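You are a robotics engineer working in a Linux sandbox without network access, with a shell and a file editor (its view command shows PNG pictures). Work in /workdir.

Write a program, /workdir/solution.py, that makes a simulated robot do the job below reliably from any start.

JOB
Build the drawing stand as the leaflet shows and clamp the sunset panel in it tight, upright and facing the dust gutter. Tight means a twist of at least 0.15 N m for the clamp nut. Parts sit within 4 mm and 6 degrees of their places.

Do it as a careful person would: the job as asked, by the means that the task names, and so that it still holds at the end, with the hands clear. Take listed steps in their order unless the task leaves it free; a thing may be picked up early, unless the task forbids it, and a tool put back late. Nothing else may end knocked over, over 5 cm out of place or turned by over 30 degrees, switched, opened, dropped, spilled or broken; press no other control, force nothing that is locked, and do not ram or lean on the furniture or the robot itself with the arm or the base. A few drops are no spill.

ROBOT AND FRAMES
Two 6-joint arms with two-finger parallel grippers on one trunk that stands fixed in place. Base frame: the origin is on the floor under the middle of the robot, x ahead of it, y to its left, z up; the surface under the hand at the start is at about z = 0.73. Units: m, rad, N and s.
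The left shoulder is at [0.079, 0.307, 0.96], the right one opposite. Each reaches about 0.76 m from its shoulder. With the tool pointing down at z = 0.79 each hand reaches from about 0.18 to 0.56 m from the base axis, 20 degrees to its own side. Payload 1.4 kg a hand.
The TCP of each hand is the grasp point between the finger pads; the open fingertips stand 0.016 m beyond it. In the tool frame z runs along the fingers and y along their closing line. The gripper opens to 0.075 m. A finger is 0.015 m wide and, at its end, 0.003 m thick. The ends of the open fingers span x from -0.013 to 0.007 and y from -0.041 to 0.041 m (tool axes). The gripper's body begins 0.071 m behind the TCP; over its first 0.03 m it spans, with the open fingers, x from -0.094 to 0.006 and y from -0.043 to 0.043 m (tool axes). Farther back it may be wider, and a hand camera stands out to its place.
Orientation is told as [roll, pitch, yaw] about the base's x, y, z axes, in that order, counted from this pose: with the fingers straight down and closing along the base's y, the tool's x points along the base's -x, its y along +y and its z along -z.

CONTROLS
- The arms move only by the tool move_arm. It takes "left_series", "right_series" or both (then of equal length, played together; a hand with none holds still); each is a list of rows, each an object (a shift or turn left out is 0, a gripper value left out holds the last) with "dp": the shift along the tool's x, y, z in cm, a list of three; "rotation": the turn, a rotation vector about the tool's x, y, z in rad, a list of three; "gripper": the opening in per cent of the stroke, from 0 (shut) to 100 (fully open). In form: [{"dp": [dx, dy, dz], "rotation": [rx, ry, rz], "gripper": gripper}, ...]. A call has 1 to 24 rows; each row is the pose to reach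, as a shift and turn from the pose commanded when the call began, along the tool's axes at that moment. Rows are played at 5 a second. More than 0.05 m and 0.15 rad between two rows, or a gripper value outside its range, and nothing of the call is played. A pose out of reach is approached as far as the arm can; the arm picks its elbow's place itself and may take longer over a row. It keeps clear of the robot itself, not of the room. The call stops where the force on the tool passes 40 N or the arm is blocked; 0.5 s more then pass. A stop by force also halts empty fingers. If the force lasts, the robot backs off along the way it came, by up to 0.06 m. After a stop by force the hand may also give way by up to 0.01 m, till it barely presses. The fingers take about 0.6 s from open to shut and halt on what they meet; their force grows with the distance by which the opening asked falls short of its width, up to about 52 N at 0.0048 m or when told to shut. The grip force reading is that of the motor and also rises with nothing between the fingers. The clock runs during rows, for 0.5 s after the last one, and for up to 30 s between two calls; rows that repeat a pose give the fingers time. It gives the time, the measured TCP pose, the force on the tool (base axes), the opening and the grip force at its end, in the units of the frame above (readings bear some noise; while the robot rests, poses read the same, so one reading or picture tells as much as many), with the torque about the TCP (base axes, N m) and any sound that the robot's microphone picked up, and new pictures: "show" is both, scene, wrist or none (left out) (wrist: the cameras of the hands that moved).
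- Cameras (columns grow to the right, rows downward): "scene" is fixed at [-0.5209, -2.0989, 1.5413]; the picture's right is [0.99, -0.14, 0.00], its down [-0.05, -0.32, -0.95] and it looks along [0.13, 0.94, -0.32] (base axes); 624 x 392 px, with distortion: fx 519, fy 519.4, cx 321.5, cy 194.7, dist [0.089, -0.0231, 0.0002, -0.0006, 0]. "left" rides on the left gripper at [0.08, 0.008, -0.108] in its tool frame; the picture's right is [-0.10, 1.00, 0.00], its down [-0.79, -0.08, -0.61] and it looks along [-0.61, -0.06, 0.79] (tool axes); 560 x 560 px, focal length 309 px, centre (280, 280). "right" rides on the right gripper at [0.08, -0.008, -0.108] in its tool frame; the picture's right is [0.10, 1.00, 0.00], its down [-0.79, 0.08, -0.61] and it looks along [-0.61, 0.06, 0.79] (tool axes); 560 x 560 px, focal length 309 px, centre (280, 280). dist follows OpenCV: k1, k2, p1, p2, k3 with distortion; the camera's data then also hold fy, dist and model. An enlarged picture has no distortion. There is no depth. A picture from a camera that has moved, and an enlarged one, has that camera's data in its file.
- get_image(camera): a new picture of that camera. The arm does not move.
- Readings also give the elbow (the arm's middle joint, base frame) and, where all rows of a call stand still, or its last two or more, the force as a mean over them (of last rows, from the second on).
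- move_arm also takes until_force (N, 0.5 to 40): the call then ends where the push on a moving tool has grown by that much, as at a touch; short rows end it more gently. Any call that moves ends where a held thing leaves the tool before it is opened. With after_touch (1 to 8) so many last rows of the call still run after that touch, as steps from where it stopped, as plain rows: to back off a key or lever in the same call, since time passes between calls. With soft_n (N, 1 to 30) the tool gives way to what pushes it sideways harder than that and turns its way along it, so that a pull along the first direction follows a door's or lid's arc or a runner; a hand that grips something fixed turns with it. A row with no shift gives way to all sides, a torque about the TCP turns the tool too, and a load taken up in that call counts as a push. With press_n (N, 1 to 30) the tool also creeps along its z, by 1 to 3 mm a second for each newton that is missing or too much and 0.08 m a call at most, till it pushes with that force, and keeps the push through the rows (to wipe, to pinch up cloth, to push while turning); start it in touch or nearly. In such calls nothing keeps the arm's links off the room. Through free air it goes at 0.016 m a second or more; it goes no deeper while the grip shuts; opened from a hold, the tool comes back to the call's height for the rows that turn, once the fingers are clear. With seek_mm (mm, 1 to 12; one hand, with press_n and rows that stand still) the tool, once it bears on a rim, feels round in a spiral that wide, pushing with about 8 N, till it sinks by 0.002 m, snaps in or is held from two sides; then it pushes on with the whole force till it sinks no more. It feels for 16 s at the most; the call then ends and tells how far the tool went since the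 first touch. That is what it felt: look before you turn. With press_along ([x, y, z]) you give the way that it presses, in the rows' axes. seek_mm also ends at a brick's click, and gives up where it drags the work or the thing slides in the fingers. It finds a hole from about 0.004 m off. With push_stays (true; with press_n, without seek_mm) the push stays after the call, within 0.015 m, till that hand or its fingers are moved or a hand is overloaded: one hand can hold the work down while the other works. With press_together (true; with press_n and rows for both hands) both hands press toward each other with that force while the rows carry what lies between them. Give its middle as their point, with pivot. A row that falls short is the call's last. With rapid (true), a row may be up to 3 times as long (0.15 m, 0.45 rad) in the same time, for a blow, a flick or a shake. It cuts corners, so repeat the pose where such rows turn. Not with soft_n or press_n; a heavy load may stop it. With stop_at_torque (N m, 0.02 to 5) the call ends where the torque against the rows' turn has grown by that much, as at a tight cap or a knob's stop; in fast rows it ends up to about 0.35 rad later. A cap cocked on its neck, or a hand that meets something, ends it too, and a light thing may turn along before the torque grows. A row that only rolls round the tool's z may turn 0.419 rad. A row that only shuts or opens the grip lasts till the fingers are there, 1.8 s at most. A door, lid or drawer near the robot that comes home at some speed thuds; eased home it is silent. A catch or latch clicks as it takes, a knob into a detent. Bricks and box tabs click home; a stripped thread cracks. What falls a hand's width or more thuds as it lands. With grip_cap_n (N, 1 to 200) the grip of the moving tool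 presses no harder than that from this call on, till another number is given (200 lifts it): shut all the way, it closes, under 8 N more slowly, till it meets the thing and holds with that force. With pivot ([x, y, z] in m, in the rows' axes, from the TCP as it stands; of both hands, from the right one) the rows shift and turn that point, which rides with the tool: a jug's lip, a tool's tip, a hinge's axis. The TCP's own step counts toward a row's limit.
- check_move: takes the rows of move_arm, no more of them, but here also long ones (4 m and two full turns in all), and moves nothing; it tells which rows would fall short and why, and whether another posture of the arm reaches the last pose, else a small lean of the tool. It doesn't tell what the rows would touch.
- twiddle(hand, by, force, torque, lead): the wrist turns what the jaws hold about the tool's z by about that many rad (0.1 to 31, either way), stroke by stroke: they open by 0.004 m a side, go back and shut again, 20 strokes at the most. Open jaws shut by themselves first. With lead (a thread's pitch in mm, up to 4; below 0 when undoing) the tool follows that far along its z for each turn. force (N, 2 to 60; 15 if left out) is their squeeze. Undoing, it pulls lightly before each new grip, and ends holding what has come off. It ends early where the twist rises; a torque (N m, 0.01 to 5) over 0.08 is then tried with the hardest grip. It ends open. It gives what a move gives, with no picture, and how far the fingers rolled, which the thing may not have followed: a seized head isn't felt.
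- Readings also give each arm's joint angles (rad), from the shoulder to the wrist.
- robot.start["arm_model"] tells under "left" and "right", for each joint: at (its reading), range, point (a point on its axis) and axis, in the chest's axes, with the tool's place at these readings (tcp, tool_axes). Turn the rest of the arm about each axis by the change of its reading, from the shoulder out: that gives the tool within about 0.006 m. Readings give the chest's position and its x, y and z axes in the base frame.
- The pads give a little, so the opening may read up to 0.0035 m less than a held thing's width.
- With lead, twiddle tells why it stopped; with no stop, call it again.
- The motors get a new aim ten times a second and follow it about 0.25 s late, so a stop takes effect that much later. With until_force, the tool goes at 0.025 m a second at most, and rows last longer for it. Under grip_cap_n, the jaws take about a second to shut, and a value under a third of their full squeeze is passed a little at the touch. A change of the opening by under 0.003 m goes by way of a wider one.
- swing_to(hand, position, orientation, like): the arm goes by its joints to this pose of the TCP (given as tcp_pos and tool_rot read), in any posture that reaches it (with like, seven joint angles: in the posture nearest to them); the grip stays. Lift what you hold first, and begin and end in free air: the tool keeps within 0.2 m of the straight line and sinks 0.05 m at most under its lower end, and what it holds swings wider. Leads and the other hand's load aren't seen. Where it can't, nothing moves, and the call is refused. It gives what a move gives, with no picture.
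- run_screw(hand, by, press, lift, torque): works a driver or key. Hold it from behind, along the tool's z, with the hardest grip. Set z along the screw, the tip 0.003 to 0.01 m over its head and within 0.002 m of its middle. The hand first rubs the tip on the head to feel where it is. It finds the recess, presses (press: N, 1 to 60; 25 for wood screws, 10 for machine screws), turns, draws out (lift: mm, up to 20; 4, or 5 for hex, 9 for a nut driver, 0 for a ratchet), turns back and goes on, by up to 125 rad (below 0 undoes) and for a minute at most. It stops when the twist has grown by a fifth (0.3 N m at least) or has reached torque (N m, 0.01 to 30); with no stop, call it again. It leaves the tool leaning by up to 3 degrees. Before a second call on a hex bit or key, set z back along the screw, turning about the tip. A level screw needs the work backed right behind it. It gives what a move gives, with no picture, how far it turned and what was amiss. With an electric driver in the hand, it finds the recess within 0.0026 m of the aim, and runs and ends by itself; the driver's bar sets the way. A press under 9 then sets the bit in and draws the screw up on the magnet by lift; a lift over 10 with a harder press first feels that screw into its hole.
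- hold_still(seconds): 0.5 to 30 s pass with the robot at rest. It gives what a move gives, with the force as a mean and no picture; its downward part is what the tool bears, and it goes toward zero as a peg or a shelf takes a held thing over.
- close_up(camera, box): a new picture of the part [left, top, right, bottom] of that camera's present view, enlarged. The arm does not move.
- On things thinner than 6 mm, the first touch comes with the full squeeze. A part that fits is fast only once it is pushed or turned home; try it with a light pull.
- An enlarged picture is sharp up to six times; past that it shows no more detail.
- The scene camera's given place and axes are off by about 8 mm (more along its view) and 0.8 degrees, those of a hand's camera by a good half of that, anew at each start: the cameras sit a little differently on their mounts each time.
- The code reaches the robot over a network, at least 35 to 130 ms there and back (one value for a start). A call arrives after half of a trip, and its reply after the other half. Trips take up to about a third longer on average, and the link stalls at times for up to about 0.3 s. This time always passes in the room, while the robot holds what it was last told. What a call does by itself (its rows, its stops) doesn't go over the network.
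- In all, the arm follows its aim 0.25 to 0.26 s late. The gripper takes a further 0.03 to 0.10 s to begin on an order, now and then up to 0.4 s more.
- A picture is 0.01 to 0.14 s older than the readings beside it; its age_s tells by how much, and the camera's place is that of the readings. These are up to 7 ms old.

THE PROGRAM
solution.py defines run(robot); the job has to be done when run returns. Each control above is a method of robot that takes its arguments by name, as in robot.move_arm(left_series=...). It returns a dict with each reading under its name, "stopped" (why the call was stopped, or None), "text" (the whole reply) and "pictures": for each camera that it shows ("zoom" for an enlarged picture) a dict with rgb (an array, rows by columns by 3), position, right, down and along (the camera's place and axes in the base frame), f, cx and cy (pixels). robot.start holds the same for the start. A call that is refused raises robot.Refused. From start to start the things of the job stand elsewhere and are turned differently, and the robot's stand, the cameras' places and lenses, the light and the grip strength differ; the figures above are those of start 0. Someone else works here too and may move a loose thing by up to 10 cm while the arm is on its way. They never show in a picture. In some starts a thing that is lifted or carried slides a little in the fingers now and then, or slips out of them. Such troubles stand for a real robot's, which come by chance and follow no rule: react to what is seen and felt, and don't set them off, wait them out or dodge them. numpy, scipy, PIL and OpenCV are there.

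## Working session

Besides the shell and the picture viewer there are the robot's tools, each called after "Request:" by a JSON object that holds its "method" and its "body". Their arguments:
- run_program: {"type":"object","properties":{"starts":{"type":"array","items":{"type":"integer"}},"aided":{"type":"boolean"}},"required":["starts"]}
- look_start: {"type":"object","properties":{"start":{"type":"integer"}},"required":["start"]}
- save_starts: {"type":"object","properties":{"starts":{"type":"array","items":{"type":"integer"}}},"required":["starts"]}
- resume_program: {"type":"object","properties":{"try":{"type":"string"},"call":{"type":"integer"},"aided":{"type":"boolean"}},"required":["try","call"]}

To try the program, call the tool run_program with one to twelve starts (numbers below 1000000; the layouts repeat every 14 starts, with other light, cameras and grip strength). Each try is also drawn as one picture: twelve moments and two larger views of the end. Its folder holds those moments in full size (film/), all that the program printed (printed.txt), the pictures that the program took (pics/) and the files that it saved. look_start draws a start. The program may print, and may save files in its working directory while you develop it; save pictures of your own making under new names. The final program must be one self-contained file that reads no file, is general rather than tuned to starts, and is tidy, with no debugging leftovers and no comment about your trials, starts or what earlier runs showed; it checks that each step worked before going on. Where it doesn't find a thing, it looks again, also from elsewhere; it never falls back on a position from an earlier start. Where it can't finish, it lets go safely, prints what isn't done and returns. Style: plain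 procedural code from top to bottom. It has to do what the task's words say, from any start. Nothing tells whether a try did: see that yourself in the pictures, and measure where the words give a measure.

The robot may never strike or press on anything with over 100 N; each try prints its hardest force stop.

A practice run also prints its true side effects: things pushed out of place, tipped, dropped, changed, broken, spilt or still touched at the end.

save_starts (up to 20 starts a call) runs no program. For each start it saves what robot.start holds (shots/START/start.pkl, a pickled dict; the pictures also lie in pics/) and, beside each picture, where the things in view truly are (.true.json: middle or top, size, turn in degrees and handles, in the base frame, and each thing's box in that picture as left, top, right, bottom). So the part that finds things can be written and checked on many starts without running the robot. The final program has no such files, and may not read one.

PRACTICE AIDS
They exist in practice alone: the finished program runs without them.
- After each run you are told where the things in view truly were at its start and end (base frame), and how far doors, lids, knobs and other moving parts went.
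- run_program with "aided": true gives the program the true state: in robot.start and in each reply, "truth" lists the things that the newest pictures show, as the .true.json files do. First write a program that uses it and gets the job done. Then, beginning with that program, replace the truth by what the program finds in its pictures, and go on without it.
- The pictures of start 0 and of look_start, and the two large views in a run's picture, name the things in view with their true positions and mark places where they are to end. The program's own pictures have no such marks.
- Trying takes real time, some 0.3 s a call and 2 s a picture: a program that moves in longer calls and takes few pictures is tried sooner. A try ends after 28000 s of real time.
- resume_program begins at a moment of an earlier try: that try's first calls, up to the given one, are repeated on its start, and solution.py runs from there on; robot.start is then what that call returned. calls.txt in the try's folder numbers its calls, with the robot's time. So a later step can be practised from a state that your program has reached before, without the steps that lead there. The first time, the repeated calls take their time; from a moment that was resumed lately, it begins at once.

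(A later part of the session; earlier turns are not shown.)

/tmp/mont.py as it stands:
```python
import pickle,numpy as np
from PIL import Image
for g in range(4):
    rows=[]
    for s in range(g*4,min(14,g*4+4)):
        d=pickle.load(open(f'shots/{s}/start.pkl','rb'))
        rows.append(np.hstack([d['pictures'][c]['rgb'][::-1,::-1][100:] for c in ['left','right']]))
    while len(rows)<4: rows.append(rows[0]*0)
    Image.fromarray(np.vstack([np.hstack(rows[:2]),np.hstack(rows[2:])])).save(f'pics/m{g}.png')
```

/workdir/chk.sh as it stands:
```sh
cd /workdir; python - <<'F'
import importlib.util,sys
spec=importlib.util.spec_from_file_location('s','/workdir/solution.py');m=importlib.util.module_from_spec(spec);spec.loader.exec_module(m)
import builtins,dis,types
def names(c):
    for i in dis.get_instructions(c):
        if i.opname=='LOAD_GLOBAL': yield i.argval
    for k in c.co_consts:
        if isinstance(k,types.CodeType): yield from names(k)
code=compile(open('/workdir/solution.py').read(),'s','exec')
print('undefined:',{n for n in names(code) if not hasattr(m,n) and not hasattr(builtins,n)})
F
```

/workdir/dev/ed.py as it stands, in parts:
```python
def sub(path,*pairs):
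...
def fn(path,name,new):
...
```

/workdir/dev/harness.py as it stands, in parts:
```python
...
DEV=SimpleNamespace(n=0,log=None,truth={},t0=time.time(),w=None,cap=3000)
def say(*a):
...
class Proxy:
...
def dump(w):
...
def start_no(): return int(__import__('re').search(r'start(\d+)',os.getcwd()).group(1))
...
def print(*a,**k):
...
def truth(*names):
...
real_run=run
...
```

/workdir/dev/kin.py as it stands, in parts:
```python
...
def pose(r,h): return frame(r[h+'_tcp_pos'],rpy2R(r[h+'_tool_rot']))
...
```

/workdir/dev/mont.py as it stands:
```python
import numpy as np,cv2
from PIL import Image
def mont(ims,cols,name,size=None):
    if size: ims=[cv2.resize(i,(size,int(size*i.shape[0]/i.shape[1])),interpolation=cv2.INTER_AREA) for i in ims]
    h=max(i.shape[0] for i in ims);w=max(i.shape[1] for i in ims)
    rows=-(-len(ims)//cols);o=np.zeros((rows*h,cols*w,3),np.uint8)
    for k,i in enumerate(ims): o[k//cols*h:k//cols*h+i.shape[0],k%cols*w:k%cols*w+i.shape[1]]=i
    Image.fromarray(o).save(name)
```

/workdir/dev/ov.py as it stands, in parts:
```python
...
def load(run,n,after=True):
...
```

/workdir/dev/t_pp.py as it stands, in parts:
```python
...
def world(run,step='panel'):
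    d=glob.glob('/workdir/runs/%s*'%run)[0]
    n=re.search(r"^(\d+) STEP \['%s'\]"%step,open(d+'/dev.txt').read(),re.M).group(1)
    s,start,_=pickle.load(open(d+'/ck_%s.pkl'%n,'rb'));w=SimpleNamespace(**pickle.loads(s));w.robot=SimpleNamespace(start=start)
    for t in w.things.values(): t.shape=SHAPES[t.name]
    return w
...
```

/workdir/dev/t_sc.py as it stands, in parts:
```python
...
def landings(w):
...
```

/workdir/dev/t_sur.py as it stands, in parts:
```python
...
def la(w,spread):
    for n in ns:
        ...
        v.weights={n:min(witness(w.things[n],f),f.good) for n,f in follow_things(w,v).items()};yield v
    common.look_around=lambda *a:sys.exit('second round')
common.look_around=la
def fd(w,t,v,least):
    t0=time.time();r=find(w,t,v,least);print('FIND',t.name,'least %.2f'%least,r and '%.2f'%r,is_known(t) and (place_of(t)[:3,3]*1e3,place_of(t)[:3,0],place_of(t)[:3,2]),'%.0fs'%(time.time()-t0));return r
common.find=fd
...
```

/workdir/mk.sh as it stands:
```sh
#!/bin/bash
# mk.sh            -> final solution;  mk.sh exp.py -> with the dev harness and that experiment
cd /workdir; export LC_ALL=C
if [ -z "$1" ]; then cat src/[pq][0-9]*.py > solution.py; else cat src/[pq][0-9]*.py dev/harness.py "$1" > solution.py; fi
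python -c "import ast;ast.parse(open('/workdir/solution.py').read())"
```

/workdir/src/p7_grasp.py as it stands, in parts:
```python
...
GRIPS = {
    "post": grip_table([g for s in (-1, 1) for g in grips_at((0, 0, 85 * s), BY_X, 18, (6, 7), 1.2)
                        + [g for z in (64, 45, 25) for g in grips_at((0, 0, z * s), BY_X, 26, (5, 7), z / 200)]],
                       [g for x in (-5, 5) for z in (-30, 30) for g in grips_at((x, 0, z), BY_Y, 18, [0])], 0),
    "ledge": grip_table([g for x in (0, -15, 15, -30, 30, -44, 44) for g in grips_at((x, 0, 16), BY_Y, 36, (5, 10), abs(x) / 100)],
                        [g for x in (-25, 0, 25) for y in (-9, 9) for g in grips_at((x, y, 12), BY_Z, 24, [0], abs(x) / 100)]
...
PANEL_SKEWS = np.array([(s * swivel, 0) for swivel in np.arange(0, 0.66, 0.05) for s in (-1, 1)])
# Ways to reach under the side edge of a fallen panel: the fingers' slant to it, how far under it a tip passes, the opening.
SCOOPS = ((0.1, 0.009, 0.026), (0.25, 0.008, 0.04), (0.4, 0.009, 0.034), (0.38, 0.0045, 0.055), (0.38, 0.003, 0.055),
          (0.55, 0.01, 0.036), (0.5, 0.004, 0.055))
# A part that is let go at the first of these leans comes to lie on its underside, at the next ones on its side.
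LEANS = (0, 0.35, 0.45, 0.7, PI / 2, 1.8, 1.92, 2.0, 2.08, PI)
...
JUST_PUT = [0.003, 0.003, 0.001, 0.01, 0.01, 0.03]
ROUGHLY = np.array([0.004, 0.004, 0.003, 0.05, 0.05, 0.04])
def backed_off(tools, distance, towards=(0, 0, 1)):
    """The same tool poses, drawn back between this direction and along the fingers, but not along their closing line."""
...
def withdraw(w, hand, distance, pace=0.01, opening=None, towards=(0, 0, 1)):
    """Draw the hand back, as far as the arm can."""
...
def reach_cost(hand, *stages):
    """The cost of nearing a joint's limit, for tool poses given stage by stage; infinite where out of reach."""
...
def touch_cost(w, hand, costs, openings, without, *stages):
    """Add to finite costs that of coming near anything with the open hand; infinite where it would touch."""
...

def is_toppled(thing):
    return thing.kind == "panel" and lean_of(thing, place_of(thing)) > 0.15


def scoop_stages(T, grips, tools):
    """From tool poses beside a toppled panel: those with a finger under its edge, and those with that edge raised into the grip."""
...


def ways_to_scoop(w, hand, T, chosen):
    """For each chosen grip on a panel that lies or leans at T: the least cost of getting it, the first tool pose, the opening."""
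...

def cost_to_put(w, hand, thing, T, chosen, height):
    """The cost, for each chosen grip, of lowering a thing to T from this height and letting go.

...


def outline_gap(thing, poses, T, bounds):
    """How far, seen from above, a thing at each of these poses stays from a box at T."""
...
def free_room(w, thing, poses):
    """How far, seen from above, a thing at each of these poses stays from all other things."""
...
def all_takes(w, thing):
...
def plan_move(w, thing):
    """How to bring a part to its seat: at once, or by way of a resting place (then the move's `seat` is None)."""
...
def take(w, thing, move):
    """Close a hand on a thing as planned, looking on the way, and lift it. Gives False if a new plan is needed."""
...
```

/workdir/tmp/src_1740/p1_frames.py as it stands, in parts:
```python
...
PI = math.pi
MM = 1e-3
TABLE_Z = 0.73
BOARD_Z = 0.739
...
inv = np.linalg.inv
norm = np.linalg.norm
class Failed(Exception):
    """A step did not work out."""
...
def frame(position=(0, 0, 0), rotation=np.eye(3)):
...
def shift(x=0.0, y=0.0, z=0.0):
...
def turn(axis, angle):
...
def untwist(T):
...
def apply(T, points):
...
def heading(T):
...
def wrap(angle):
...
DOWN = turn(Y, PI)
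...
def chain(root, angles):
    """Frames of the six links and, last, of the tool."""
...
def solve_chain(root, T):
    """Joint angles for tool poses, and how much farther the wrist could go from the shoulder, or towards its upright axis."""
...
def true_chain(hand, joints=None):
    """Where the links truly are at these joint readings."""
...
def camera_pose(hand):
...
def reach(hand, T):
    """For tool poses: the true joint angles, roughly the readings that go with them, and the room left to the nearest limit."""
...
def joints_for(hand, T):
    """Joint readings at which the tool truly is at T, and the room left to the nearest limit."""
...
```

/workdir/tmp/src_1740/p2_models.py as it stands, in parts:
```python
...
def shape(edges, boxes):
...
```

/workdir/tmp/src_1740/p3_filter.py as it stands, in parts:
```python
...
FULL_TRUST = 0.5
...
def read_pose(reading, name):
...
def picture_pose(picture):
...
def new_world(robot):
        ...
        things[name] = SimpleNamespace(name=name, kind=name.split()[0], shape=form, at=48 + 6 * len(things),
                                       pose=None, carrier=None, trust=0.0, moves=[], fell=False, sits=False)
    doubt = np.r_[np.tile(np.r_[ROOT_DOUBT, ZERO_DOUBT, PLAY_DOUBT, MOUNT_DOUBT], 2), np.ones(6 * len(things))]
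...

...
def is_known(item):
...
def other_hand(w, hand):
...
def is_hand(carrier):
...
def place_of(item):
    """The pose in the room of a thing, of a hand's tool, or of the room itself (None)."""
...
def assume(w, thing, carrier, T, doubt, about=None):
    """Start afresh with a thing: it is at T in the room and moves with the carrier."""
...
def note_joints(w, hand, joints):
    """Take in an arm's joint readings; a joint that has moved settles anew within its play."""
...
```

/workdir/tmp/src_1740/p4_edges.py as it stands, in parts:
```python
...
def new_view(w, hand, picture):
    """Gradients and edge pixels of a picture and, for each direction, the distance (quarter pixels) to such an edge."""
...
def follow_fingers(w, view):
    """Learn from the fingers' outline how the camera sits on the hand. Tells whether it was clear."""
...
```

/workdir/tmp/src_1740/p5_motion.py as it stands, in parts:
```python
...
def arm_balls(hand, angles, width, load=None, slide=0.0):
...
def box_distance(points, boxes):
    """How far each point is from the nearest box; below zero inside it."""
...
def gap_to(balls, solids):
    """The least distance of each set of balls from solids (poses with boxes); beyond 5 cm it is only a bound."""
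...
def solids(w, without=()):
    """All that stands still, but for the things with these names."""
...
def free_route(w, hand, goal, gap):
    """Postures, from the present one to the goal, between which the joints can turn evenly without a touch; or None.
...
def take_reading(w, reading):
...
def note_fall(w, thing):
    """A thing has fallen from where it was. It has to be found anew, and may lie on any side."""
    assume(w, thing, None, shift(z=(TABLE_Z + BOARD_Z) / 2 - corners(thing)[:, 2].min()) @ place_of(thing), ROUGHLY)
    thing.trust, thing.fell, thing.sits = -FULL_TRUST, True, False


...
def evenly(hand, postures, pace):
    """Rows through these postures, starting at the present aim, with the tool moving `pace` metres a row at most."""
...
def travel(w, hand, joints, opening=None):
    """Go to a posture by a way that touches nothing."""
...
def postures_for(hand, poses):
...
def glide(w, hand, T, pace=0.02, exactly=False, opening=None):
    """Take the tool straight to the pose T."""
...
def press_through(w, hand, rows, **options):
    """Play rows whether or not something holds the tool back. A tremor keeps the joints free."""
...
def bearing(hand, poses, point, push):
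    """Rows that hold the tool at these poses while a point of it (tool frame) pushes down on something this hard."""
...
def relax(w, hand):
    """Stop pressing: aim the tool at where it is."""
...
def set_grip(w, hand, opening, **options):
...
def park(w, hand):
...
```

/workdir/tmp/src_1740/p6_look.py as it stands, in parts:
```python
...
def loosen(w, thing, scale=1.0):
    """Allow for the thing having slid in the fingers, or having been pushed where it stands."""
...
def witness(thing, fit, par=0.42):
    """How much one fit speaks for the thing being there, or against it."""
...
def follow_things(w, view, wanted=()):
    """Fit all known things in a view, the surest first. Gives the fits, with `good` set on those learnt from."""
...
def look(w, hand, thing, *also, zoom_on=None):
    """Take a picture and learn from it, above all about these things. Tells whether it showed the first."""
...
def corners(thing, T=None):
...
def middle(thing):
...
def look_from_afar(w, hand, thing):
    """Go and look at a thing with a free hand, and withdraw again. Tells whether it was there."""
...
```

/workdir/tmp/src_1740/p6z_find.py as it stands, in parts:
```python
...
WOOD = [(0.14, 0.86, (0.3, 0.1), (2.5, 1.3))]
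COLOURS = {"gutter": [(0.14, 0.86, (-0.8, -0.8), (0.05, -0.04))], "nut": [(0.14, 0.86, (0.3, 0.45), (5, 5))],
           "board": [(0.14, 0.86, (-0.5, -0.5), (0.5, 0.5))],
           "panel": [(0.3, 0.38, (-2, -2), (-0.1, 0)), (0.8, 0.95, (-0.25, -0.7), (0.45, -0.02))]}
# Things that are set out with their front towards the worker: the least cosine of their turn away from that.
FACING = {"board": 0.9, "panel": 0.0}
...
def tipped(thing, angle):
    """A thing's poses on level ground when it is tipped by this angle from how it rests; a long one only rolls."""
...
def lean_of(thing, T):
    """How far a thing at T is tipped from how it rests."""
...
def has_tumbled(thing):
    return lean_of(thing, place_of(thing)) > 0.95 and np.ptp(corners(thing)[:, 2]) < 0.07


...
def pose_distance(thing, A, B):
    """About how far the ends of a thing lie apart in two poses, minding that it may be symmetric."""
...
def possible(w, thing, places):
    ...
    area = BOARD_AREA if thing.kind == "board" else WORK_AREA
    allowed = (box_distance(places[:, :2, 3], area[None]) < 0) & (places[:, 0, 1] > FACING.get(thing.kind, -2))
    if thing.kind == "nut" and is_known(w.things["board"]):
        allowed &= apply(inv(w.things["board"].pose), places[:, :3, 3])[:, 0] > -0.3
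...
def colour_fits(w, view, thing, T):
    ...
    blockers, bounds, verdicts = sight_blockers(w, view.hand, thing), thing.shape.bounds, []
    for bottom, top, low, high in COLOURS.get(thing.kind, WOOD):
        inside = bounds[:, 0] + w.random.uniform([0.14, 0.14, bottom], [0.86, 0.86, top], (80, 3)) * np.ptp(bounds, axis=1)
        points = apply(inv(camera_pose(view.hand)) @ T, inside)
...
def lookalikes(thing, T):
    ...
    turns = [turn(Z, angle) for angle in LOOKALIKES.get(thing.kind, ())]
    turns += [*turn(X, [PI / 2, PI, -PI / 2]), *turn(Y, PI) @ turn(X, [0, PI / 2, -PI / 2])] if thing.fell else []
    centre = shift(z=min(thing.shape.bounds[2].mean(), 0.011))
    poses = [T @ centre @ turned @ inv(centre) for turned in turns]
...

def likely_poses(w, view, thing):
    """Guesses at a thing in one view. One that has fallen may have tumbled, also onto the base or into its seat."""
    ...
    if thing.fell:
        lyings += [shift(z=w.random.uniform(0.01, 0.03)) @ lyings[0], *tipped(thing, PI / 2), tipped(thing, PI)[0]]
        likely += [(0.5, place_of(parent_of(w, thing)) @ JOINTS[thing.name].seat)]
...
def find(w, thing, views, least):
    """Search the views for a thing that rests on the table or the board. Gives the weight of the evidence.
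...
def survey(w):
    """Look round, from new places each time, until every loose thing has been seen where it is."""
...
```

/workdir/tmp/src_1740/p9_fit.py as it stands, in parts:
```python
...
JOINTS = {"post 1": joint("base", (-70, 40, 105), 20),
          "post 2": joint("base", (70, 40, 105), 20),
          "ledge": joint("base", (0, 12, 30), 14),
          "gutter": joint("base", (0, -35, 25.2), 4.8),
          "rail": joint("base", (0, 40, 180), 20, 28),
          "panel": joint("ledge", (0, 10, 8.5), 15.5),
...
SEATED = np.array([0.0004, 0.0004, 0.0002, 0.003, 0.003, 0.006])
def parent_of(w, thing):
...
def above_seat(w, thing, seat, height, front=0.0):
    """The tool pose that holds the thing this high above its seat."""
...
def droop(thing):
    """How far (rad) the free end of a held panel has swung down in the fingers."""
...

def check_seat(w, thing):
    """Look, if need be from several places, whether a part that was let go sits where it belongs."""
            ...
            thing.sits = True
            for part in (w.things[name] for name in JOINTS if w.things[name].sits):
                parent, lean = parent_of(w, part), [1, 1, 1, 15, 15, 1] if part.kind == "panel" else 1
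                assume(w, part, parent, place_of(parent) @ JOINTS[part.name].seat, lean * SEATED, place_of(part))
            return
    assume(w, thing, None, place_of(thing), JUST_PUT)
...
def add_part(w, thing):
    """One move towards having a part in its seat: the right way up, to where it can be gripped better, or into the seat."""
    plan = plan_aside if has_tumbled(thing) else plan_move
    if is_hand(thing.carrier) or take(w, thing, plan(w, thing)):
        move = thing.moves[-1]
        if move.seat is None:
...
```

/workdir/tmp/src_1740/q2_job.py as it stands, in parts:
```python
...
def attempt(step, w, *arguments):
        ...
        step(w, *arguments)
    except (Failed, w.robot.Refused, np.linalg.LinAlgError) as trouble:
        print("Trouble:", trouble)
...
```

```bash
cd /workdir/dev; grep -h DROOP ../runs/05[01]*/dev.txt | tr '\n' ';' | cut -c1-1500; echo; cat > t_dr.py <<'E'
from t_pp import *
from t_pp import world
for run in ['056_start68','056_start69','056_start71','055_start62']:
    w=world(run);P=w.things['panel'];g=GRIPS['panel'];goal=place_of(parent_of(w,P))@JOINTS['panel'].seat;B=w.things['board'].pose
    fin=[cost_to_put(w,h,P,goal,g.fitting,JOINTS['panel'].hover) for h in w.hands]
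    print(run,B[:3,3])
    for face in(1,-1):
      for yaw in(-.7,-.35,0,.35):
        out=[]
        for u,v in[(.34,.09),(.34,.03),(.3,.09),(.3,.03),(.25,.012),(B[1,3]-.16,.012),(B[1,3]-.25,.012),(-.34,.03)]:
            T=B@shift(u,v,.012)@turn(Z,yaw)@turn(X,face*PI/2)@shift(z=-.0815)
            c=[(ways_to_scoop(w,h,T,np.isfinite(f)).costs+f[np.isfinite(f)]).min(initial=np.inf) for h,f in zip(w.hands,fin)]
            out.append('%4.1f/%4.1f'%tuple(c))
        print('down' if face>0 else 'up  ','%5.2f'%yaw,*out)
E
OMP_NUM_THREADS=1 python t_dr.py
```

```text
128 DROOP 20 0.006896293679660267;133 DROOP 14 0.007294655572807577;138 DROOP 10 0.29296998677722963;143 DROOP 0.28819835471713356;153 DROOP 0.09075225842004682;162 DROOP 0.11191486862666924;148 DROOP 20 -0.014462562705641729;153 DROOP 14 -0.006351882695511702;158 DROOP 10 0.10263349958521344;163 DROOP 7 0.500523734821356;138 DROOP 20 0.011004120662155482;143 DROOP 14 0.014810546412167587;148 DROOP 10 0.2280431192041964;153 DROOP 0.21398651891839024;

056_start68 [ 0.43 -0.03  0.73]
down -0.70  inf/ 0.9  inf/ 0.9  inf/ 0.9  inf/ 0.9  inf/ 0.9  inf/ inf  inf/ 1.8  inf/ inf
down -0.35  inf/ 0.9  inf/ 0.9  inf/ 0.9  inf/ 0.9  inf/ 0.9  inf/ inf  inf/ 1.8  inf/ inf
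down  0.00  inf/ 0.9  inf/ 0.9  inf/ 0.9  inf/ 0.9  inf/ inf  inf/ inf  inf/ inf  inf/ inf
down  0.35  inf/ inf  inf/ inf  inf/ inf  inf/ inf  inf/ inf  inf/ inf  inf/ inf  inf/ inf
up   -0.70  inf/ inf  inf/ inf  inf/ inf  inf/ inf  inf/ inf  inf/ inf  inf/ 1.5  inf/ inf
up   -0.35  inf/ inf  inf/ inf  inf/ inf  inf/ inf  inf/ inf  inf/ inf  inf/ inf  inf/ inf
up    0.00  inf/ inf  inf/ inf  inf/ inf  inf/ inf  inf/ inf  inf/ inf  inf/ inf  inf/ inf
up    0.35  inf/ inf  inf/ inf  inf/ inf  inf/ inf  inf/ inf  inf/ inf  inf/ inf  inf/ inf
056_start69 [0.45 0.06 0.73]
down -0.70  inf/ 0.9  inf/ 0.9  inf/ 0.9  inf/ 0.9  inf/ 0.9  inf/ inf  inf/ 1.8  inf/ 0.9
down -0.35  inf/ 0.9  inf/ 0.9  inf/ 0.9  inf/ 0.9  inf/ 0.9  inf/ inf  inf/ 1.6  inf/ inf
down  0.00  inf/ 0.9  inf/ 0.9  inf/ 0.9  inf/ 0.9  inf/ inf  inf/ inf  inf/ inf  inf/ inf
down  0.35  inf/ inf  inf/ inf  inf/ inf  inf/ inf  inf/ inf  inf/ inf  inf/ inf  inf/ inf
up   -0.70  inf/ inf  inf/ inf  inf/ inf  inf/ inf  inf/ inf  inf/ inf  inf/ 1.2  inf/ 0.9
up   -0.35  inf/ inf  inf/ inf  inf/ inf  inf/ inf  inf/ inf  inf/ inf  inf/ inf  inf/ 0.9
up    0.00  inf/ inf  inf/ inf  inf/ inf  inf/ inf  inf/ inf  inf/ inf  inf/ inf  inf/ inf
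up    0.35  inf/ inf  inf/ inf  inf/ inf  inf/ inf  inf/ inf  2.9/ inf  inf/ inf  inf/ inf
056_start71 [0.39 0.03 0.73]
down -0.70  inf/ 0.9  inf/ inf  inf/ 0.9  inf/ inf  inf/ inf  inf/ inf  inf/ inf  inf/ inf
down -0.35  inf/ 0.9  inf/ 0.9  inf/ 0.9  inf/ 0.9  inf/ 4.6  inf/ inf  inf/ inf  inf/ inf
down  0.00  inf/ 0.9  inf/ 0.9  inf/ 0.9  inf/ 0.9  inf/ inf  inf/ inf  inf/ inf  inf/ inf
down  0.35  inf/ inf  inf/ inf  inf/ inf  inf/ inf  inf/ inf  inf/ inf  inf/ inf  inf/ inf
up   -0.70  inf/ 2.5  inf/ 2.5  inf/ inf  inf/ 2.7  inf/ inf  inf/ inf  inf/ 1.3  inf/ 0.9
up   -0.35  inf/ inf  inf/ inf  inf/ inf  inf/ inf  inf/ inf  inf/ inf  inf/ 2.6  inf/ 0.9
up    0.00  inf/ inf  inf/ inf  inf/ inf  inf/ inf  inf/ inf  inf/ inf  inf/ inf  inf/ inf
up    0.35  inf/ inf  inf/ inf  inf/ inf  inf/ inf  inf/ inf  2.0/ inf  inf/ inf  inf/ inf
055_start62 [ 0.36 -0.08  0.73]
down -0.70  inf/ 0.9  inf/ 0.9  inf/ 0.9  inf/ 3.1  inf/ inf  inf/ inf  inf/ inf  inf/ inf
down -0.35  inf/ 0.9  inf/ 0.9  inf/ 0.9  inf/ 0.9  inf/ 2.9  inf/ inf  inf/ inf  inf/ inf
down  0.00  inf/ 1.2  inf/ 1.4  inf/ 1.2  inf/ 1.2  inf/ inf  inf/ inf  inf/ inf  inf/ inf
down  0.35  inf/ inf  inf/ inf  inf/ inf  inf/ inf  inf/ inf  inf/ inf  inf/ inf  inf/ inf
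up   -0.70  inf/ inf  inf/ inf  inf/ inf  inf/ 2.5  inf/ inf  inf/ inf  inf/ 3.1  inf/ 1.8
up   -0.35  inf/ inf  inf/ inf  inf/ inf  inf/ inf  inf/ inf  inf/ inf  inf/ 3.2  inf/ 3.8
up    0.00  inf/ inf  inf/ inf  inf/ inf  inf/ inf  inf/ inf  inf/ inf  inf/ inf  inf/ inf
up    0.35  inf/ inf  inf/ inf  inf/ inf  inf/ inf  inf/ inf  inf/ inf  inf/ inf  inf/ inf
```

```bash
cd /workdir/dev; python - <<'E'
from ed import *
sub('p3','pose=None, carrier=None, trust=0.0, moves=[], fell=False, sits=False)','pose=None, carrier=None, trust=0.0, moves=[], fell=False, sits=False, faced=-PI / 2)')
sub('p5','''    thing.trust, thing.fell, thing.sits = -FULL_TRUST, True, False
''','''    thing.trust, thing.fell, thing.sits, thing.faced = -FULL_TRUST, True, False, heading(thing.pose)
''')
sub('p6z','''# Things that are set out with their front towards the worker: the least cosine of their turn away from that.''',
'''# Things that are set out with their front towards the worker, and keep their heading in a fall: the least cosine of their turn.''',
'''    allowed = (box_distance(places[:, :2, 3], area[None]) < 0) & (places[:, 0, 1] > FACING.get(thing.kind, -2))
''','''    allowed = box_distance(places[:, :2, 3], area[None]) < 0
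    allowed &= (turn(Z, -thing.faced) @ places)[:, 0, 0] > FACING.get(thing.kind, -2)
''',
'''    for bottom, top, low, high in COLOURS.get(thing.kind, WOOD):
''','''    bare_back = thing.kind == "panel" and thing.fell and (inv(T) @ camera_pose(view.hand))[1, 3] > 0
    for bottom, top, low, high in WOOD if bare_back else COLOURS.get(thing.kind, WOOD):
''',
'''turn(X, [0, PI / 2, -PI / 2])] if thing.fell else []
''','''turn(X, [0, PI / 2, -PI / 2])]
''',
'''    turns += [*turn(X, [PI / 2, PI, -PI / 2])''','''    if thing.fell and thing.kind != "panel":
        turns += [*turn(X, [PI / 2, PI, -PI / 2])''',
'''def likely_poses(''','''def fallen_poses(w, thing):
    """How else a thing may lie after a fall: on another side or on top of something. The panel may lean either way."""
    if thing.kind != "panel":
        return [shift(z=w.random.uniform(0.01, 0.03)) @ tipped(thing, 0)[0], *tipped(thing, PI / 2), tipped(thing, PI)[0]]
    leans = np.r_[PI / 2, w.random.uniform([1.3, 1, 0.6, 0.2], [1.5, 1.3, 1, 0.6]), w.random.uniform(0, 1.8)]
    heights = np.r_[[0.003] * 5, w.random.uniform(0.02, 0.045)]
    return [*shift(z=heights) @ turn(X, leans), *shift(z=heights) @ turn(X, -leans)]


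def likely_poses(''',
'''[shift(z=w.random.uniform(0.01, 0.03)) @ lyings[0], *tipped(thing, PI / 2), tipped(thing, PI)[0]]''','fallen_poses(w, thing)',
'''    return lean_of(thing, place_of(thing)) > 0.95 and np.ptp(corners(thing)[:, 2]) < 0.07
''','''    return thing.kind != "panel" and lean_of(thing, place_of(thing)) > 0.95 and np.ptp(corners(thing)[:, 2]) < 0.07


def has_toppled(thing):
    return thing.kind == "panel" and thing.carrier is None and lean_of(thing, thing.pose) > 0.15
''')
fn('p7','is_toppled','')
import re
s=open('../src/p7_grasp.py').read().replace('is_toppled','has_toppled')
a=s.index('def scoop_stages');b=s.index('def cost_to_put');body=s[a:b];s=s[:a]+s[b:]
a=s.index('# Ways to reach under');b=s.index('# A part that is let go at the first');const=s[a:b];s=s[:a]+s[b:]
open('../src/p7_grasp.py','w').write(s)
open('../src/p7z_topple.py','w').write('# ---------------------------------------------------------------- picking up a toppled panel\n\n'+const+'''# Spots near the panel's corners by which it can be drawn along.
DRAG_SPOTS = np.array(list(itertools.product((-72, 72), [0], (18, 145)))) * MM


'''+body+'''def scoop_counts(w, panel, poses):
    """By how many grips the panel can be scooped up at each of these poses and then be fitted."""
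    fit, fitting, counts = JOINTS["panel"], GRIPS["panel"].fitting, np.zeros(len(poses))
    for hand in w.hands:
        chosen = np.isfinite(cost_to_put(w, hand, panel, place_of(parent_of(w, panel)) @ fit.seat, fitting, fit.hover))
        if chosen.any():
            counts += [np.isfinite(ways_to_scoop(w, hand, T, chosen).costs).sum() for T in poses]
    return counts


def overhang(w, panel):
    """A free place near the panel where it would lie flat with a side edge jutting out from the drawing board."""
    x, y, yaw = (v.ravel() for v in np.meshgrid(np.arange(-0.26, 0.35, 0.05), (0.04, 0.1), (-1.5, -1.1, -0.7, 0.7, 1.1, 1.5)))
    flat = turn(X, math.copysign(PI / 2, panel.pose[2, 1])) @ shift(z=-0.0815)
    poses = place_of(w.things["board"]) @ shift(x, y, 0.012) @ turn(Z, yaw) @ flat
    poses = poses[free_room(w, panel, poses) > 0.005]
    counts = scoop_counts(w, panel, poses)
    if not counts.any():
        raise Failed("no finger can get under the panel")
    return poses[np.argmin(pose_distance(panel, poses, panel.pose) + 0.3 / np.sqrt(counts + 0.001))]


def trailing(panel, spot, way):
    """The panel's poses as it swings round behind a spot of it that is drawn along a way."""
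    poses = [panel.pose]
    for here, there in zip(way, way[1:]):
        arm, step = (poses[-1][:3, :3] @ (spot - panel.shape.bounds.mean(1))) * [1, 1, 0], (there - here) * [1, 1, 0]
        poses.append(frame(here + step) @ turn(Z, np.cross(arm, step)[2] / (arm @ arm + 0.012)) @ frame(-here) @ poses[-1])
    return np.array(poses)


def plan_drag(w, panel):
    """The hand, its poses and the panel's for drawing one low corner to where it belongs at the overhang."""
    goal, board, best = overhang(w, panel), w.things["board"], SimpleNamespace(cost=np.inf)
    yaw, tilt = (v.ravel() for v in np.meshgrid(np.arange(12) * PI / 6, (0.2, 0.4, 0.6, 0.8, -0.5)))
    for spot, hand in itertools.product(DRAG_SPOTS, w.hands):
        way = np.linspace(apply(panel.pose, spot)[0], apply(goal, spot)[0], 40)
        poses, height = trailing(panel, spot, way), way[0, 2] - BOARD_Z
        outside = box_distance(apply(inv(board.pose), way)[:, :2], board.shape.boxes[:, :2])
        way[:, 2] = np.interp(outside, (0, 0.02), (BOARD_Z, TABLE_Z)) + 0.006
        tools = frame(way)[:, None] @ turn(Z, yaw) @ turn(Y, -tilt) @ DOWN @ shift(-0.001 - 0.005 * np.sign(tilt), 0, -0.0155)
        stages = *tools[::3], *shift(z=0.05) @ tools[[0, -1]]
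        costs = tilt ** 2 + reach_cost(hand, *stages) + 20 * pose_distance(panel, poses[-1], goal) + 200 * height
        costs = touch_cost(w, hand, costs, np.zeros(len(costs)), ["panel", "board"], *stages)
        if costs.min() < best.cost:
            best = SimpleNamespace(cost=costs.min(), hand=hand, tools=tools[:, costs.argmin()], poses=poses)
    if not np.isfinite(best.cost):
        raise Failed("no hand can reach the fallen panel")
    return best


def drag_panel(w, panel):
    """Bring the panel nearer to an overhang with the fingertips, and have it looked for anew."""
    drag = plan_drag(w, panel)
    hand, tools = drag.hand, drag.tools
    park(w, other_hand(w, hand))
    travel(w, hand, postures_for(hand, shift(z=0.05) @ tools[0]), 0.004)
    look(w, hand, panel)
    glide(w, hand, shift(z=0.008) @ tools[0], 0.008)
    push = np.interp(np.arange(len(tools) + 6), (0, 4), (0, 4))
    press_through(w, hand, bearing(hand, np.r_[[tools[0]] * 6, tools], [0, 0, 0.016], push))
    relax(w, hand)
    assume(w, panel, None, drag.poses[-1], ROUGHLY)
    note_fall(w, panel)
    glide(w, hand, shift(z=0.05) @ tools[-1], 0.008)


''')
sub('p9','''    if is_hand(thing.carrier) or take(w, thing, plan(w, thing)):
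''','''    if has_toppled(thing) and not scoop_counts(w, thing, [thing.pose])[0]:
        drag_panel(w, thing)
    elif is_hand(thing.carrier) or take(w, thing, plan(w, thing)):
''')
sub('q2','except (Failed, w.robot.Refused, np.linalg.LinAlgError) as trouble','except (Failed, w.robot.Refused, IndexError, ValueError) as trouble')
E
cd ..; ./mk.sh && ./chk.sh; cd dev; sed -i "s/    for t in w.things.values(): t.shape=SHAPES\[t.name\]$/    for t in w.things.values(): t.shape=SHAPES[t.name];vars(t).setdefault('faced',-PI\/2)/" t_pp.py; cat > t_dr2.py <<'E'
from t_sc import *
from t_pp import world
for run in ['056_start68','056_start69','056_start71','055_start62']:
    w=world(run);P=w.things['panel'];B=w.things['board'].pose
    print(run,B[:3,3],'nut',w.things['nut'].pose[:2,3],'clamp',w.things['clamp'].pose[:2,3])
    cases=[('flat%d'%f,B@shift(.17,.095,.012)@turn(Z,.05)@turn(X,f*PI/2)@shift(z=-.0815)) for f in(1,-1)]+list(landings(w))[4:7:2]
    for name,T in cases:
        P.pose=T;out=[]
        for k in range(6):
            if scoop_counts(w,P,[P.pose])[0]: out.append('SCOOP');break
            t0=time.time()
            try: g=overhang(w,P);d=plan_drag(w,P)
            except Failed as e: out.append(str(e));break
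            room=free_room(w,P,d.poses).min();P.pose=d.poses[-1]
            if outline_gap(P,P.pose[None],w.things['block'].pose,w.things['block'].shape.bounds)>0:
                P.pose=shift(*middle(P)[:2],B[2,3]+.012)@turn(Z,heading(P.pose))@turn(X,math.copysign(PI/2,P.pose[2,1]))@shift(z=-.0815)
            out.append('%s->%s %d (goal %s %d) room %.0f %.0fs'%(d.hand.name[0],(middle(P)[:2]*1e3).astype(int),math.degrees(wrap(heading(P.pose)+PI/2)),(corners(P,g).mean(0)[:2]*1e3).astype(int),math.degrees(wrap(heading(g)+PI/2)),room*1e3,(time.time()-t0)/2))
        print(' ',name,*out,sep='\n     ' if len(out)>2 else ' ')
E
OMP_NUM_THREADS=1 python t_dr2.py
```

```text
undefined: set()
056_start68 [ 0.43 -0.03  0.73] nut [ 0.55 -0.41] clamp [0.36 0.21]
  flat1 r->[ 466 -267] -35 (goal [ 474 -266] -40) room 4 2s SCOOP
  flat-1 no finger can get under the panel
  block0.11 no finger can get under the panel
  ontop no finger can get under the panel
056_start69 [0.45 0.06 0.73] nut [0.32 0.09] clamp [0.67 0.2 ]
  flat1 r->[ 539 -284] -31 (goal [ 552 -282] -39) room -18 2s SCOOP
  flat-1 l->[494  66] 45 (goal [487  66] 40) room -4 3s SCOOP
 
     block0.11
     l->[457  10] 3 (goal [487  66] 40) room -53 3s
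     l->[492 196] 76 (goal [484 216] 63) room -16 3s
     l->[484 218] 65 (goal [484 216] 63) room 51 4s
     SCOOP
 
     ontop
     l->[458 121] 2 (goal [484 216] 63) room -116 3s
     l->[481 237] 51 (goal [484 216] 63) room 8 3s
     SCOOP
056_start71 [0.39 0.03 0.73] nut [ 0.62 -0.42] clamp [0.57 0.24]
  flat1 r->[ 471 -315] -32 (goal [ 484 -313] -40) room -19 1s SCOOP
 
     flat-1
     r->[ 471 -315] -32 (goal [ 484 -313] -40) room -19 2s
     r->[ 486 -313] -39 (goal [ 484 -313] -40) room 17 2s
     SCOOP
  block0.11 SCOOP
  ontop r->[ 510 -316] -56 (goal [ 484 -313] -40) room -125 1s SCOOP
055_start62 [ 0.36 -0.08  0.73] nut [ 0.65 -0.43] clamp [0.49 0.26]
  flat1 r->[ 428 -423] -35 (goal [ 441 -423] -43) room -18 1s SCOOP
  flat-1 r->[ 383 -369] -42 (goal [ 384 -369] -43) room 5 1s SCOOP
  block0.11 SCOOP
 
     ontop
     r->[ 378 -344] -27 (goal [ 384 -369] -43) room -122 1s
     r->[ 384 -373] -41 (goal [ 384 -369] -43) room 2 1s
     SCOOP
```

```bash
cd /workdir/dev; python - <<'E'
from ed import *
sub('p7z','''    poses = poses[free_room(w, panel, poses) > 0.005]
    counts = scoop_counts(w, panel, poses)
''','''    poses = poses[free_room(w, panel, poses) > -0.05]
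    counts, crowding = scoop_counts(w, panel, poses), (0.005 - free_room(w, panel, poses)).clip(0)
''','+ 0.3 / np.sqrt(counts + 0.001))]','+ 8 * crowding + 0.5 / np.sqrt(counts + 0.001))]',
'''        costs = tilt ** 2 + reach_cost(hand, *stages) + 20 * pose_distance(panel, poses[-1], goal) + 200 * height
''','''        left_over = pose_distance(panel, poses[-1], goal) - min(free_room(w, panel, poses).min(), 0)
        costs = tilt ** 2 + reach_cost(hand, *stages) + 20 * left_over + 200 * height
''')
E
cat > t_75.py <<'E'
from t_pp import *
from t_pp import world
import common,os
from PIL import Image
d='/workdir/runs/057_start75/pics/'
def pic(f):
    p=json.load(open(f));p['rgb']=np.array(Image.open(f.replace('.json','.png')).convert('RGB'));return p
fs=sorted(glob.glob(d+'*.json'));start=world('056_start68').robot.start
def replay(w,files):
    def la(w,spread):
        for f in files:
            h=w.hands['right' in f];o=other_hand(w,h);p=pic(f);h.width=o.width=.075
            note_joints(w,o,np.array([0.35*o.side,-0.35,0.2,1.25,0,0]));note_joints(w,h,solve_chain(h.shoulder,picture_pose(p)@inv(h.given_mount))[0]);v=new_view(w,h,p)
            if not h.sees_fingers: h.sees_fingers=follow_fingers(w,v)
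            v.weights={n:min(witness(w.things[n],f),f.good) for n,f in follow_things(w,v).items()};V.append(v);yield v
        common.look_around=lambda *a:sys.exit('second round')
    V=[];common.look_around=la;survey(w);return V
def fd(w,t,v,least):
    t0=time.time();r=find(w,t,v,least);print('FIND',t.name,'least %.2f'%least,r and '%.2f'%r,is_known(t) and (middle(t)*1e3,place_of(t)[:3,0],place_of(t)[:3,2]),'%.0fs'%(time.time()-t0));return r
common.find=fd
if not os.path.exists('../tmp/w75.pkl'):
    w=new_world(SimpleNamespace(start=start));replay(w,fs[3:15]);pickle.dump(w,open('../tmp/w75.pkl','wb'))
for seed in range(3):
    w=pickle.load(open('../tmp/w75.pkl','rb'));T=w.things;w.random=np.random.default_rng(seed)
    assume(w,T['base'],None,shift(.312,-.094,.73)@turn(Z,math.radians(-93)),JUST_PUT)
    for n in list(JOINTS)[:5]: assume(w,T[n],T['base'],T['base'].pose@JOINTS[n].seat,3*SEATED);T[n].sits=True
    T['panel'].pose=shift(.45,-.15,.9)@turn(Z,-PI/2);note_fall(w,T['panel'])
    V=replay(w,fs[-12:]);print(scoop_counts(w,T['panel'],[T['panel'].pose]));m=plan_move(w,T['panel']);print(m.hand.name,m.cost,m.opening)
E
OMP_NUM_THREADS=1 python t_75.py
```

```text
FIND base least 0.30 2.43 (array([375.46, -84.11, 762.27]), array([-1.  ,  0.03, -0.06]), array([-0.06,  0.  ,  1.  ])) 5s
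FIND board least 0.30 1.37 (array([631.87, -74.96, 734.6 ]), array([-0., -1.,  0.]), array([0., 0., 1.])) 3s
FIND ledge least 0.30 2.46 (array([352.81, 112.72, 749.05]), array([-0.67, -0.74, -0.05]), array([-0.07, -0.  ,  1.  ])) 3s
FIND post 1 least 0.30 2.00 (array([ 472.33, -326.08,  747.83]), array([-1.  ,  0.  , -0.01]), array([0., 1., 0.])) 3s
FIND post 2 least 0.30 1.74 (array([ 415.82, -325.84,  748.85]), array([ 1.  , -0.  ,  0.02]), array([-0., -1.,  0.])) 2s
FIND rail least 0.30 2.05 (array([ 260.24, -265.81,  753.94]), array([-0.67, -0.74,  0.  ]), array([-0.01,  0.01,  1.  ])) 2s
FIND block least 0.30 0.95 (array([ 605.82, -275.82,  752.93]), array([ 0., -1.,  0.]), array([-0.,  0.,  1.])) 2s
FIND panel least 0.30 1.43 (array([ 605.81, -275.28,  828.89]), array([-0., -1., -0.]), array([ 0.04, -0.  ,  1.  ])) 3s
FIND clamp least 0.30 3.49 (array([578.04,  81.88, 749.81]), array([ 0.53, -0.85, -0.  ]), array([-0., -0.,  1.])) 5s
FIND gutter least 0.30 2.60 (array([495.6 , 185.99, 746.34]), array([ 0.01,  1.  , -0.01]), array([0.02, 0.01, 1.  ])) 4s
FIND nut least 0.30 1.02 (array([ 533.97, -442.09,  745.61]), array([ 0.99, -0.12, -0.  ]), array([0.01, 0.07, 1.  ])) 2s
FIND block least 0.30 3.02 (array([ 579.12, -273.26,  752.91]), array([-0.29, -0.96,  0.  ]), array([-0.,  0.,  1.])) 3s
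FIND panel least 0.30 1.81 (array([ 390.58, -143.72,  812.9 ]), array([ 0.03, -1.  ,  0.  ]), array([-0.46, -0.01,  0.89])) 11s
[0.]Traceback (most recent call last):
  File "/workdir/dev/t_75.py", line 28, in <module>
    V=replay(w,fs[-12:]);print(scoop_counts(w,T['panel'],[T['panel'].pose]));m=plan_move(w,T['panel']);print(m.hand.name,m.cost,m.opening)
                                                                               ~~~~~~~~~^^^^^^^^^^^^^^
  File "/workdir/src/p7_grasp.py", line 231, in plan_move
    raise Failed(f"no hand can bring the {thing.name} from where it is to the stand")
common.Failed: no hand can bring the panel from where it is to the stand
```

```bash
cd /workdir/dev; sed -i "s/;print(scoop_counts.*$/;pickle.dump(w,open('..\/tmp\/w75b.pkl','wb'))/" t_75.py; OMP_NUM_THREADS=1 python t_75.py; cat > t_tmp.py <<'E'
from common import *
w=pickle.load(open('../tmp/w75b.pkl','rb'));P=w.things['panel'];g=GRIPS['panel'];goal=place_of(parent_of(w,P))@JOINTS['panel'].seat
def S(ok):
    sets={}
    for t in g.tools[ok]: sets.setdefault((int(np.sign(t[0,3])),int(t[1,1])),[]).append(round(math.degrees(math.asin(t[2,2]))))
    return {k:(min(v),max(v)) for k,v in sets.items()}
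for h,ways in all_takes(w,P): print(h.name,S(np.isfinite(ways.costs)),'fit',S(np.isfinite(cost_to_put(w,h,P,goal,g.fitting,JOINTS['panel'].hover))))
h=w.hands[1]
for k in np.flatnonzero((g.tools[:,0,3]>0)&(g.tools[:,1,1]>0)&(g.tools[:,0,2]<-.7)&(g.tools[:,2,2]<0))[-18::4]:
    print(g.tools[k][2,2],[ (reach(h,P.pose@shift(.09)@turn(Z,s)@shift(-.09)@g.tools[k])[1:]) for s in(-.3,.1)])
E
python t_tmp.py
```

```text
FIND block least 0.30 3.02 (array([ 579.12, -273.26,  752.91]), array([-0.29, -0.96,  0.  ]), array([-0.,  0.,  1.])) 5s
FIND panel least 0.30 1.81 (array([ 390.58, -143.72,  812.9 ]), array([ 0.03, -1.  ,  0.  ]), array([-0.46, -0.01,  0.89])) 18s
FIND block least 0.30 2.93 (array([ 578.87, -273.26,  752.91]), array([-0.29, -0.96,  0.  ]), array([-0.,  0.,  1.])) 5s
FIND panel least 0.30 None (array([ 450., -150.,  816.]), array([ 0., -1.,  0.]), array([0., 0., 1.])) 17s
FIND panel least 0.30 1.75 (array([ 389.43, -142.69,  815.44]), array([ 0.03, -1.  ,  0.  ]), array([-0.46, -0.01,  0.89])) 15s
FIND block least 0.30 2.94 (array([ 578.86, -273.25,  752.91]), array([-0.29, -0.96,  0.  ]), array([-0.,  0.,  1.])) 6s
FIND panel least 0.30 1.75 (array([ 389.37, -142.64,  815.45]), array([ 0.03, -1.  ,  0.  ]), array([-0.46, -0.01,  0.89])) 18s
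left {(-1, -1): (-40, 0)} fit {(-1, 1): (-20, -5)}
right {(1, 1): (-45, -20)} fit {}
-0.5735764363510463 [(array([-0.35,  0.6 ,  0.93, -0.36,  1.16,  1.46]), np.float64(0.37857503781583124)), (array([-0.31,  0.66,  0.51,  0.54,  1.02,  0.78]), np.float64(0.5183329496339044))]
-0.25881904510252085 [(array([-0.36,  0.88,  0.67, -0.08,  1.5 ,  1.16]), np.float64(0.032448388114842075)), (array([-0.31,  1.06,  0.08,  1.22,  1.2 ,  0.2 ]), np.float64(0.3192843089283943))]
-0.7071067811865477 [(array([-0.3 ,  0.46,  1.01, -0.38,  0.96,  1.54]), np.float64(0.4713943217979395)), (array([-0.27,  0.5 ,  0.66,  0.33,  0.88,  0.98]), np.float64(0.6570739186797648))]
-0.42261826174069955 [(array([-0.35,  0.75,  0.83, -0.35,  1.33,  1.4 ]), np.float64(0.20372908014865798)), (array([-0.31,  0.84,  0.33,  0.81,  1.13,  0.55]), np.float64(0.40452602442394947))]
-0.08715574274765826 [(array([-0.32,  1.56, -0.01, -3.7 ,  1.54, -1.5 ]), np.float64(-2.1592234708114595)), (array([-0.29,  1.3 , -0.19,  1.67,  1.23, -0.19]), np.float64(-0.13308362304718968))]
```

```bash
cd /workdir/dev; cat > t_tmp.py <<'E'
from t_pp import *
from t_pp import world
def rep(w):
    P=w.things['panel'];g=GRIPS['panel'];goal=place_of(parent_of(w,P))@JOINTS['panel'].seat
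    for h in w.hands:
        k=np.flatnonzero((g.tools[:,0,3]*h.side<0)&(g.tools[:,1,1]>0)&(g.tools[:,0,2]*h.side>.7)&(abs(g.tools[:,2,2]+.26)<.01))[2:4]
        out=[]
        for tools in (goal@g.tools[k],shift(z=.0355)@goal@g.tools[k],backed_off(goal@g.tools[k],.03)):
            b=arm_balls(h,reach(h,tools)[0],g.openings[0]);out.append(gap_to(b,solids(w,['panel']))*1e3)
        print(h.name,*out)
    print({n:untwist(inv(JOINTS[n].seat)@w.things[n].pose)*1e3 for n in('post 1','post 2','ledge')})
rep(pickle.load(open('../tmp/w75b.pkl','rb')));rep(world('056_start68'))
E
python t_tmp.py
```

```text
left [2.12 2.05] [ 0.89 -0.1 ] [11.81  9.21]
right [0.67 0.37] [ 0.33 -0.2 ] [9.37 6.67]
{'post 1': array([  0.64,  -0.78,   0.89,   4.62,   8.96, -18.45]), 'post 2': array([ 0.15, -2.7 ,  0.54, 12.18, -6.17, -5.34]), 'ledge': array([-0.32, -0.07,  0.04,  3.02, -1.39, -3.38])}
left [2.64 2.05] [ 1.34 -0.85] [11.08  8.6 ]
right [2.93 2.64] [3.14 2.86] [10.61  8.17]
{'post 1': array([-0., -0., -0., -0.,  0.,  0.]), 'post 2': array([-0., -0., -0., -0.,  0.,  0.]), 'ledge': array([ 0., -0.,  0., -0.,  0.,  0.])}
```

```bash
cd /workdir/dev; python - <<'E'
from ed import *
sub('p9','''            for part in (w.things[name] for name in JOINTS if w.things[name].sits):
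                parent, lean = parent_of(w, part), [1, 1, 1, 15, 15, 1] if part.kind == "panel" else 1
                assume(w, part, parent, place_of(parent) @ JOINTS[part.name].seat, lean * SEATED, place_of(part))
''','''            square_up(w)
''','''def check_seat(''','''def square_up(w):
    """Take the parts that sit to be just where their seats are, whatever stray edges in the pictures made of them."""
    for part in (w.things[name] for name in JOINTS if w.things[name].sits):
        parent, lean = parent_of(w, part), [1, 1, 1, 15, 15, 1] if part.kind == "panel" else 1
        assume(w, part, parent, place_of(parent) @ JOINTS[part.name].seat, lean * SEATED, place_of(part))


def check_seat(''','''    plan = plan_aside if has_tumbled(thing) else plan_move
''','''    plan = plan_aside if has_tumbled(thing) else plan_move
    square_up(w)
''')
E
cat > e7.py <<'E'
DROPS={0:[45,120],10:[20,160],11:[0,70],13:[90,30]}
def show(w,t):
    tt=DEV.truth.get('sunset panel');b=DEV.truth.get('slotted block');say('EST',middle(t)*1e3,'lean %.2f'%lean_of(t,place_of(t)),'x',place_of(t)[:3,0],'z',place_of(t)[:3,2],'trust %.1f'%t.trust,'TRUE',tt and {k:tt[k] for k in('centre','yaw','tilt','foot_top_z')},'block',b and (b['centre'],b['yaw']))
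def experiment(robot):
    global bring_over_seat,add_part,drag_panel
    DEV.cap=1700;del JOINTS['gutter'];drops=DROPS[start_no()];S=SimpleNamespace(poses=None);_b,_a,_d=bring_over_seat,add_part,drag_panel
    def bring_over_seat(w,t,seat):
        h=t.carrier
        if t.kind=='panel': show(w,t)
        if t.kind=='panel' and drops:
            if S.poses is None:
                for gap in(.015,.01,.005,.003):
                    r=free_route(w,h,postures_for(h,above_seat(w,t,seat,JOINTS['panel'].hover,.04)),gap)
                    if r is not None: break
                S.poses=true_chain(h,np.array([h.joints]+evenly(h,r[1:],.01)))[6]@t.pose
            else: loosen(w,t,.6);look_from_afar(w,other_hand(w,h),t);say('REGRIP',untwist(t.pose@GRIPS['panel'].tools[t.moves[-1].grip])*1e3,'droop',droop(t));show(w,t)
            d=drops.pop(0)*MM;q,room=joints_for(h,S.poses@inv(t.pose));ok=room>0
            k=np.flatnonzero(ok&(norm((S.poses-S.poses[0])[:,:2,3],axis=1)>=d))[0];first=np.flatnonzero(ok&(np.arange(len(q))>=k-6))[0]
            travel(w,h,q[first]);rows=list(q[first:k+1][::-3][::-1]);aims=chain(h.shoulder,np.array(rows+[rows[-1]]*2))[6]
            say('DROP',d,S.poses[k][:3,3]*1e3)
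            take_reading(w,w.robot.move_arm(**{h.name+'_series':[{'dp':(100*x[:3]).tolist(),'rotation':x[3:].tolist(),'gripper':0 if i<len(rows)-1 else 16} for i,x in enumerate(untwist(inv(h.aim)@aims))]}))
            h.aim=read_pose(w.reading,h.name);withdraw(w,h,.03);set_grip(w,h,0)
        return _b(w,t,seat)
    def add_part(w,t):
        if t.kind=='clamp': raise KeyError('done')
        if t.kind=='panel': show(w,t)
        return _a(w,t)
    def drag_panel(w,t):
        say('DRAG');_d(w,t);say('PREDICTED');show(w,t)
    real_run(Proxy(robot))
E
cd ..; ./mk.sh dev/e7.py && ./chk.sh
```

```text
undefined: set()
```

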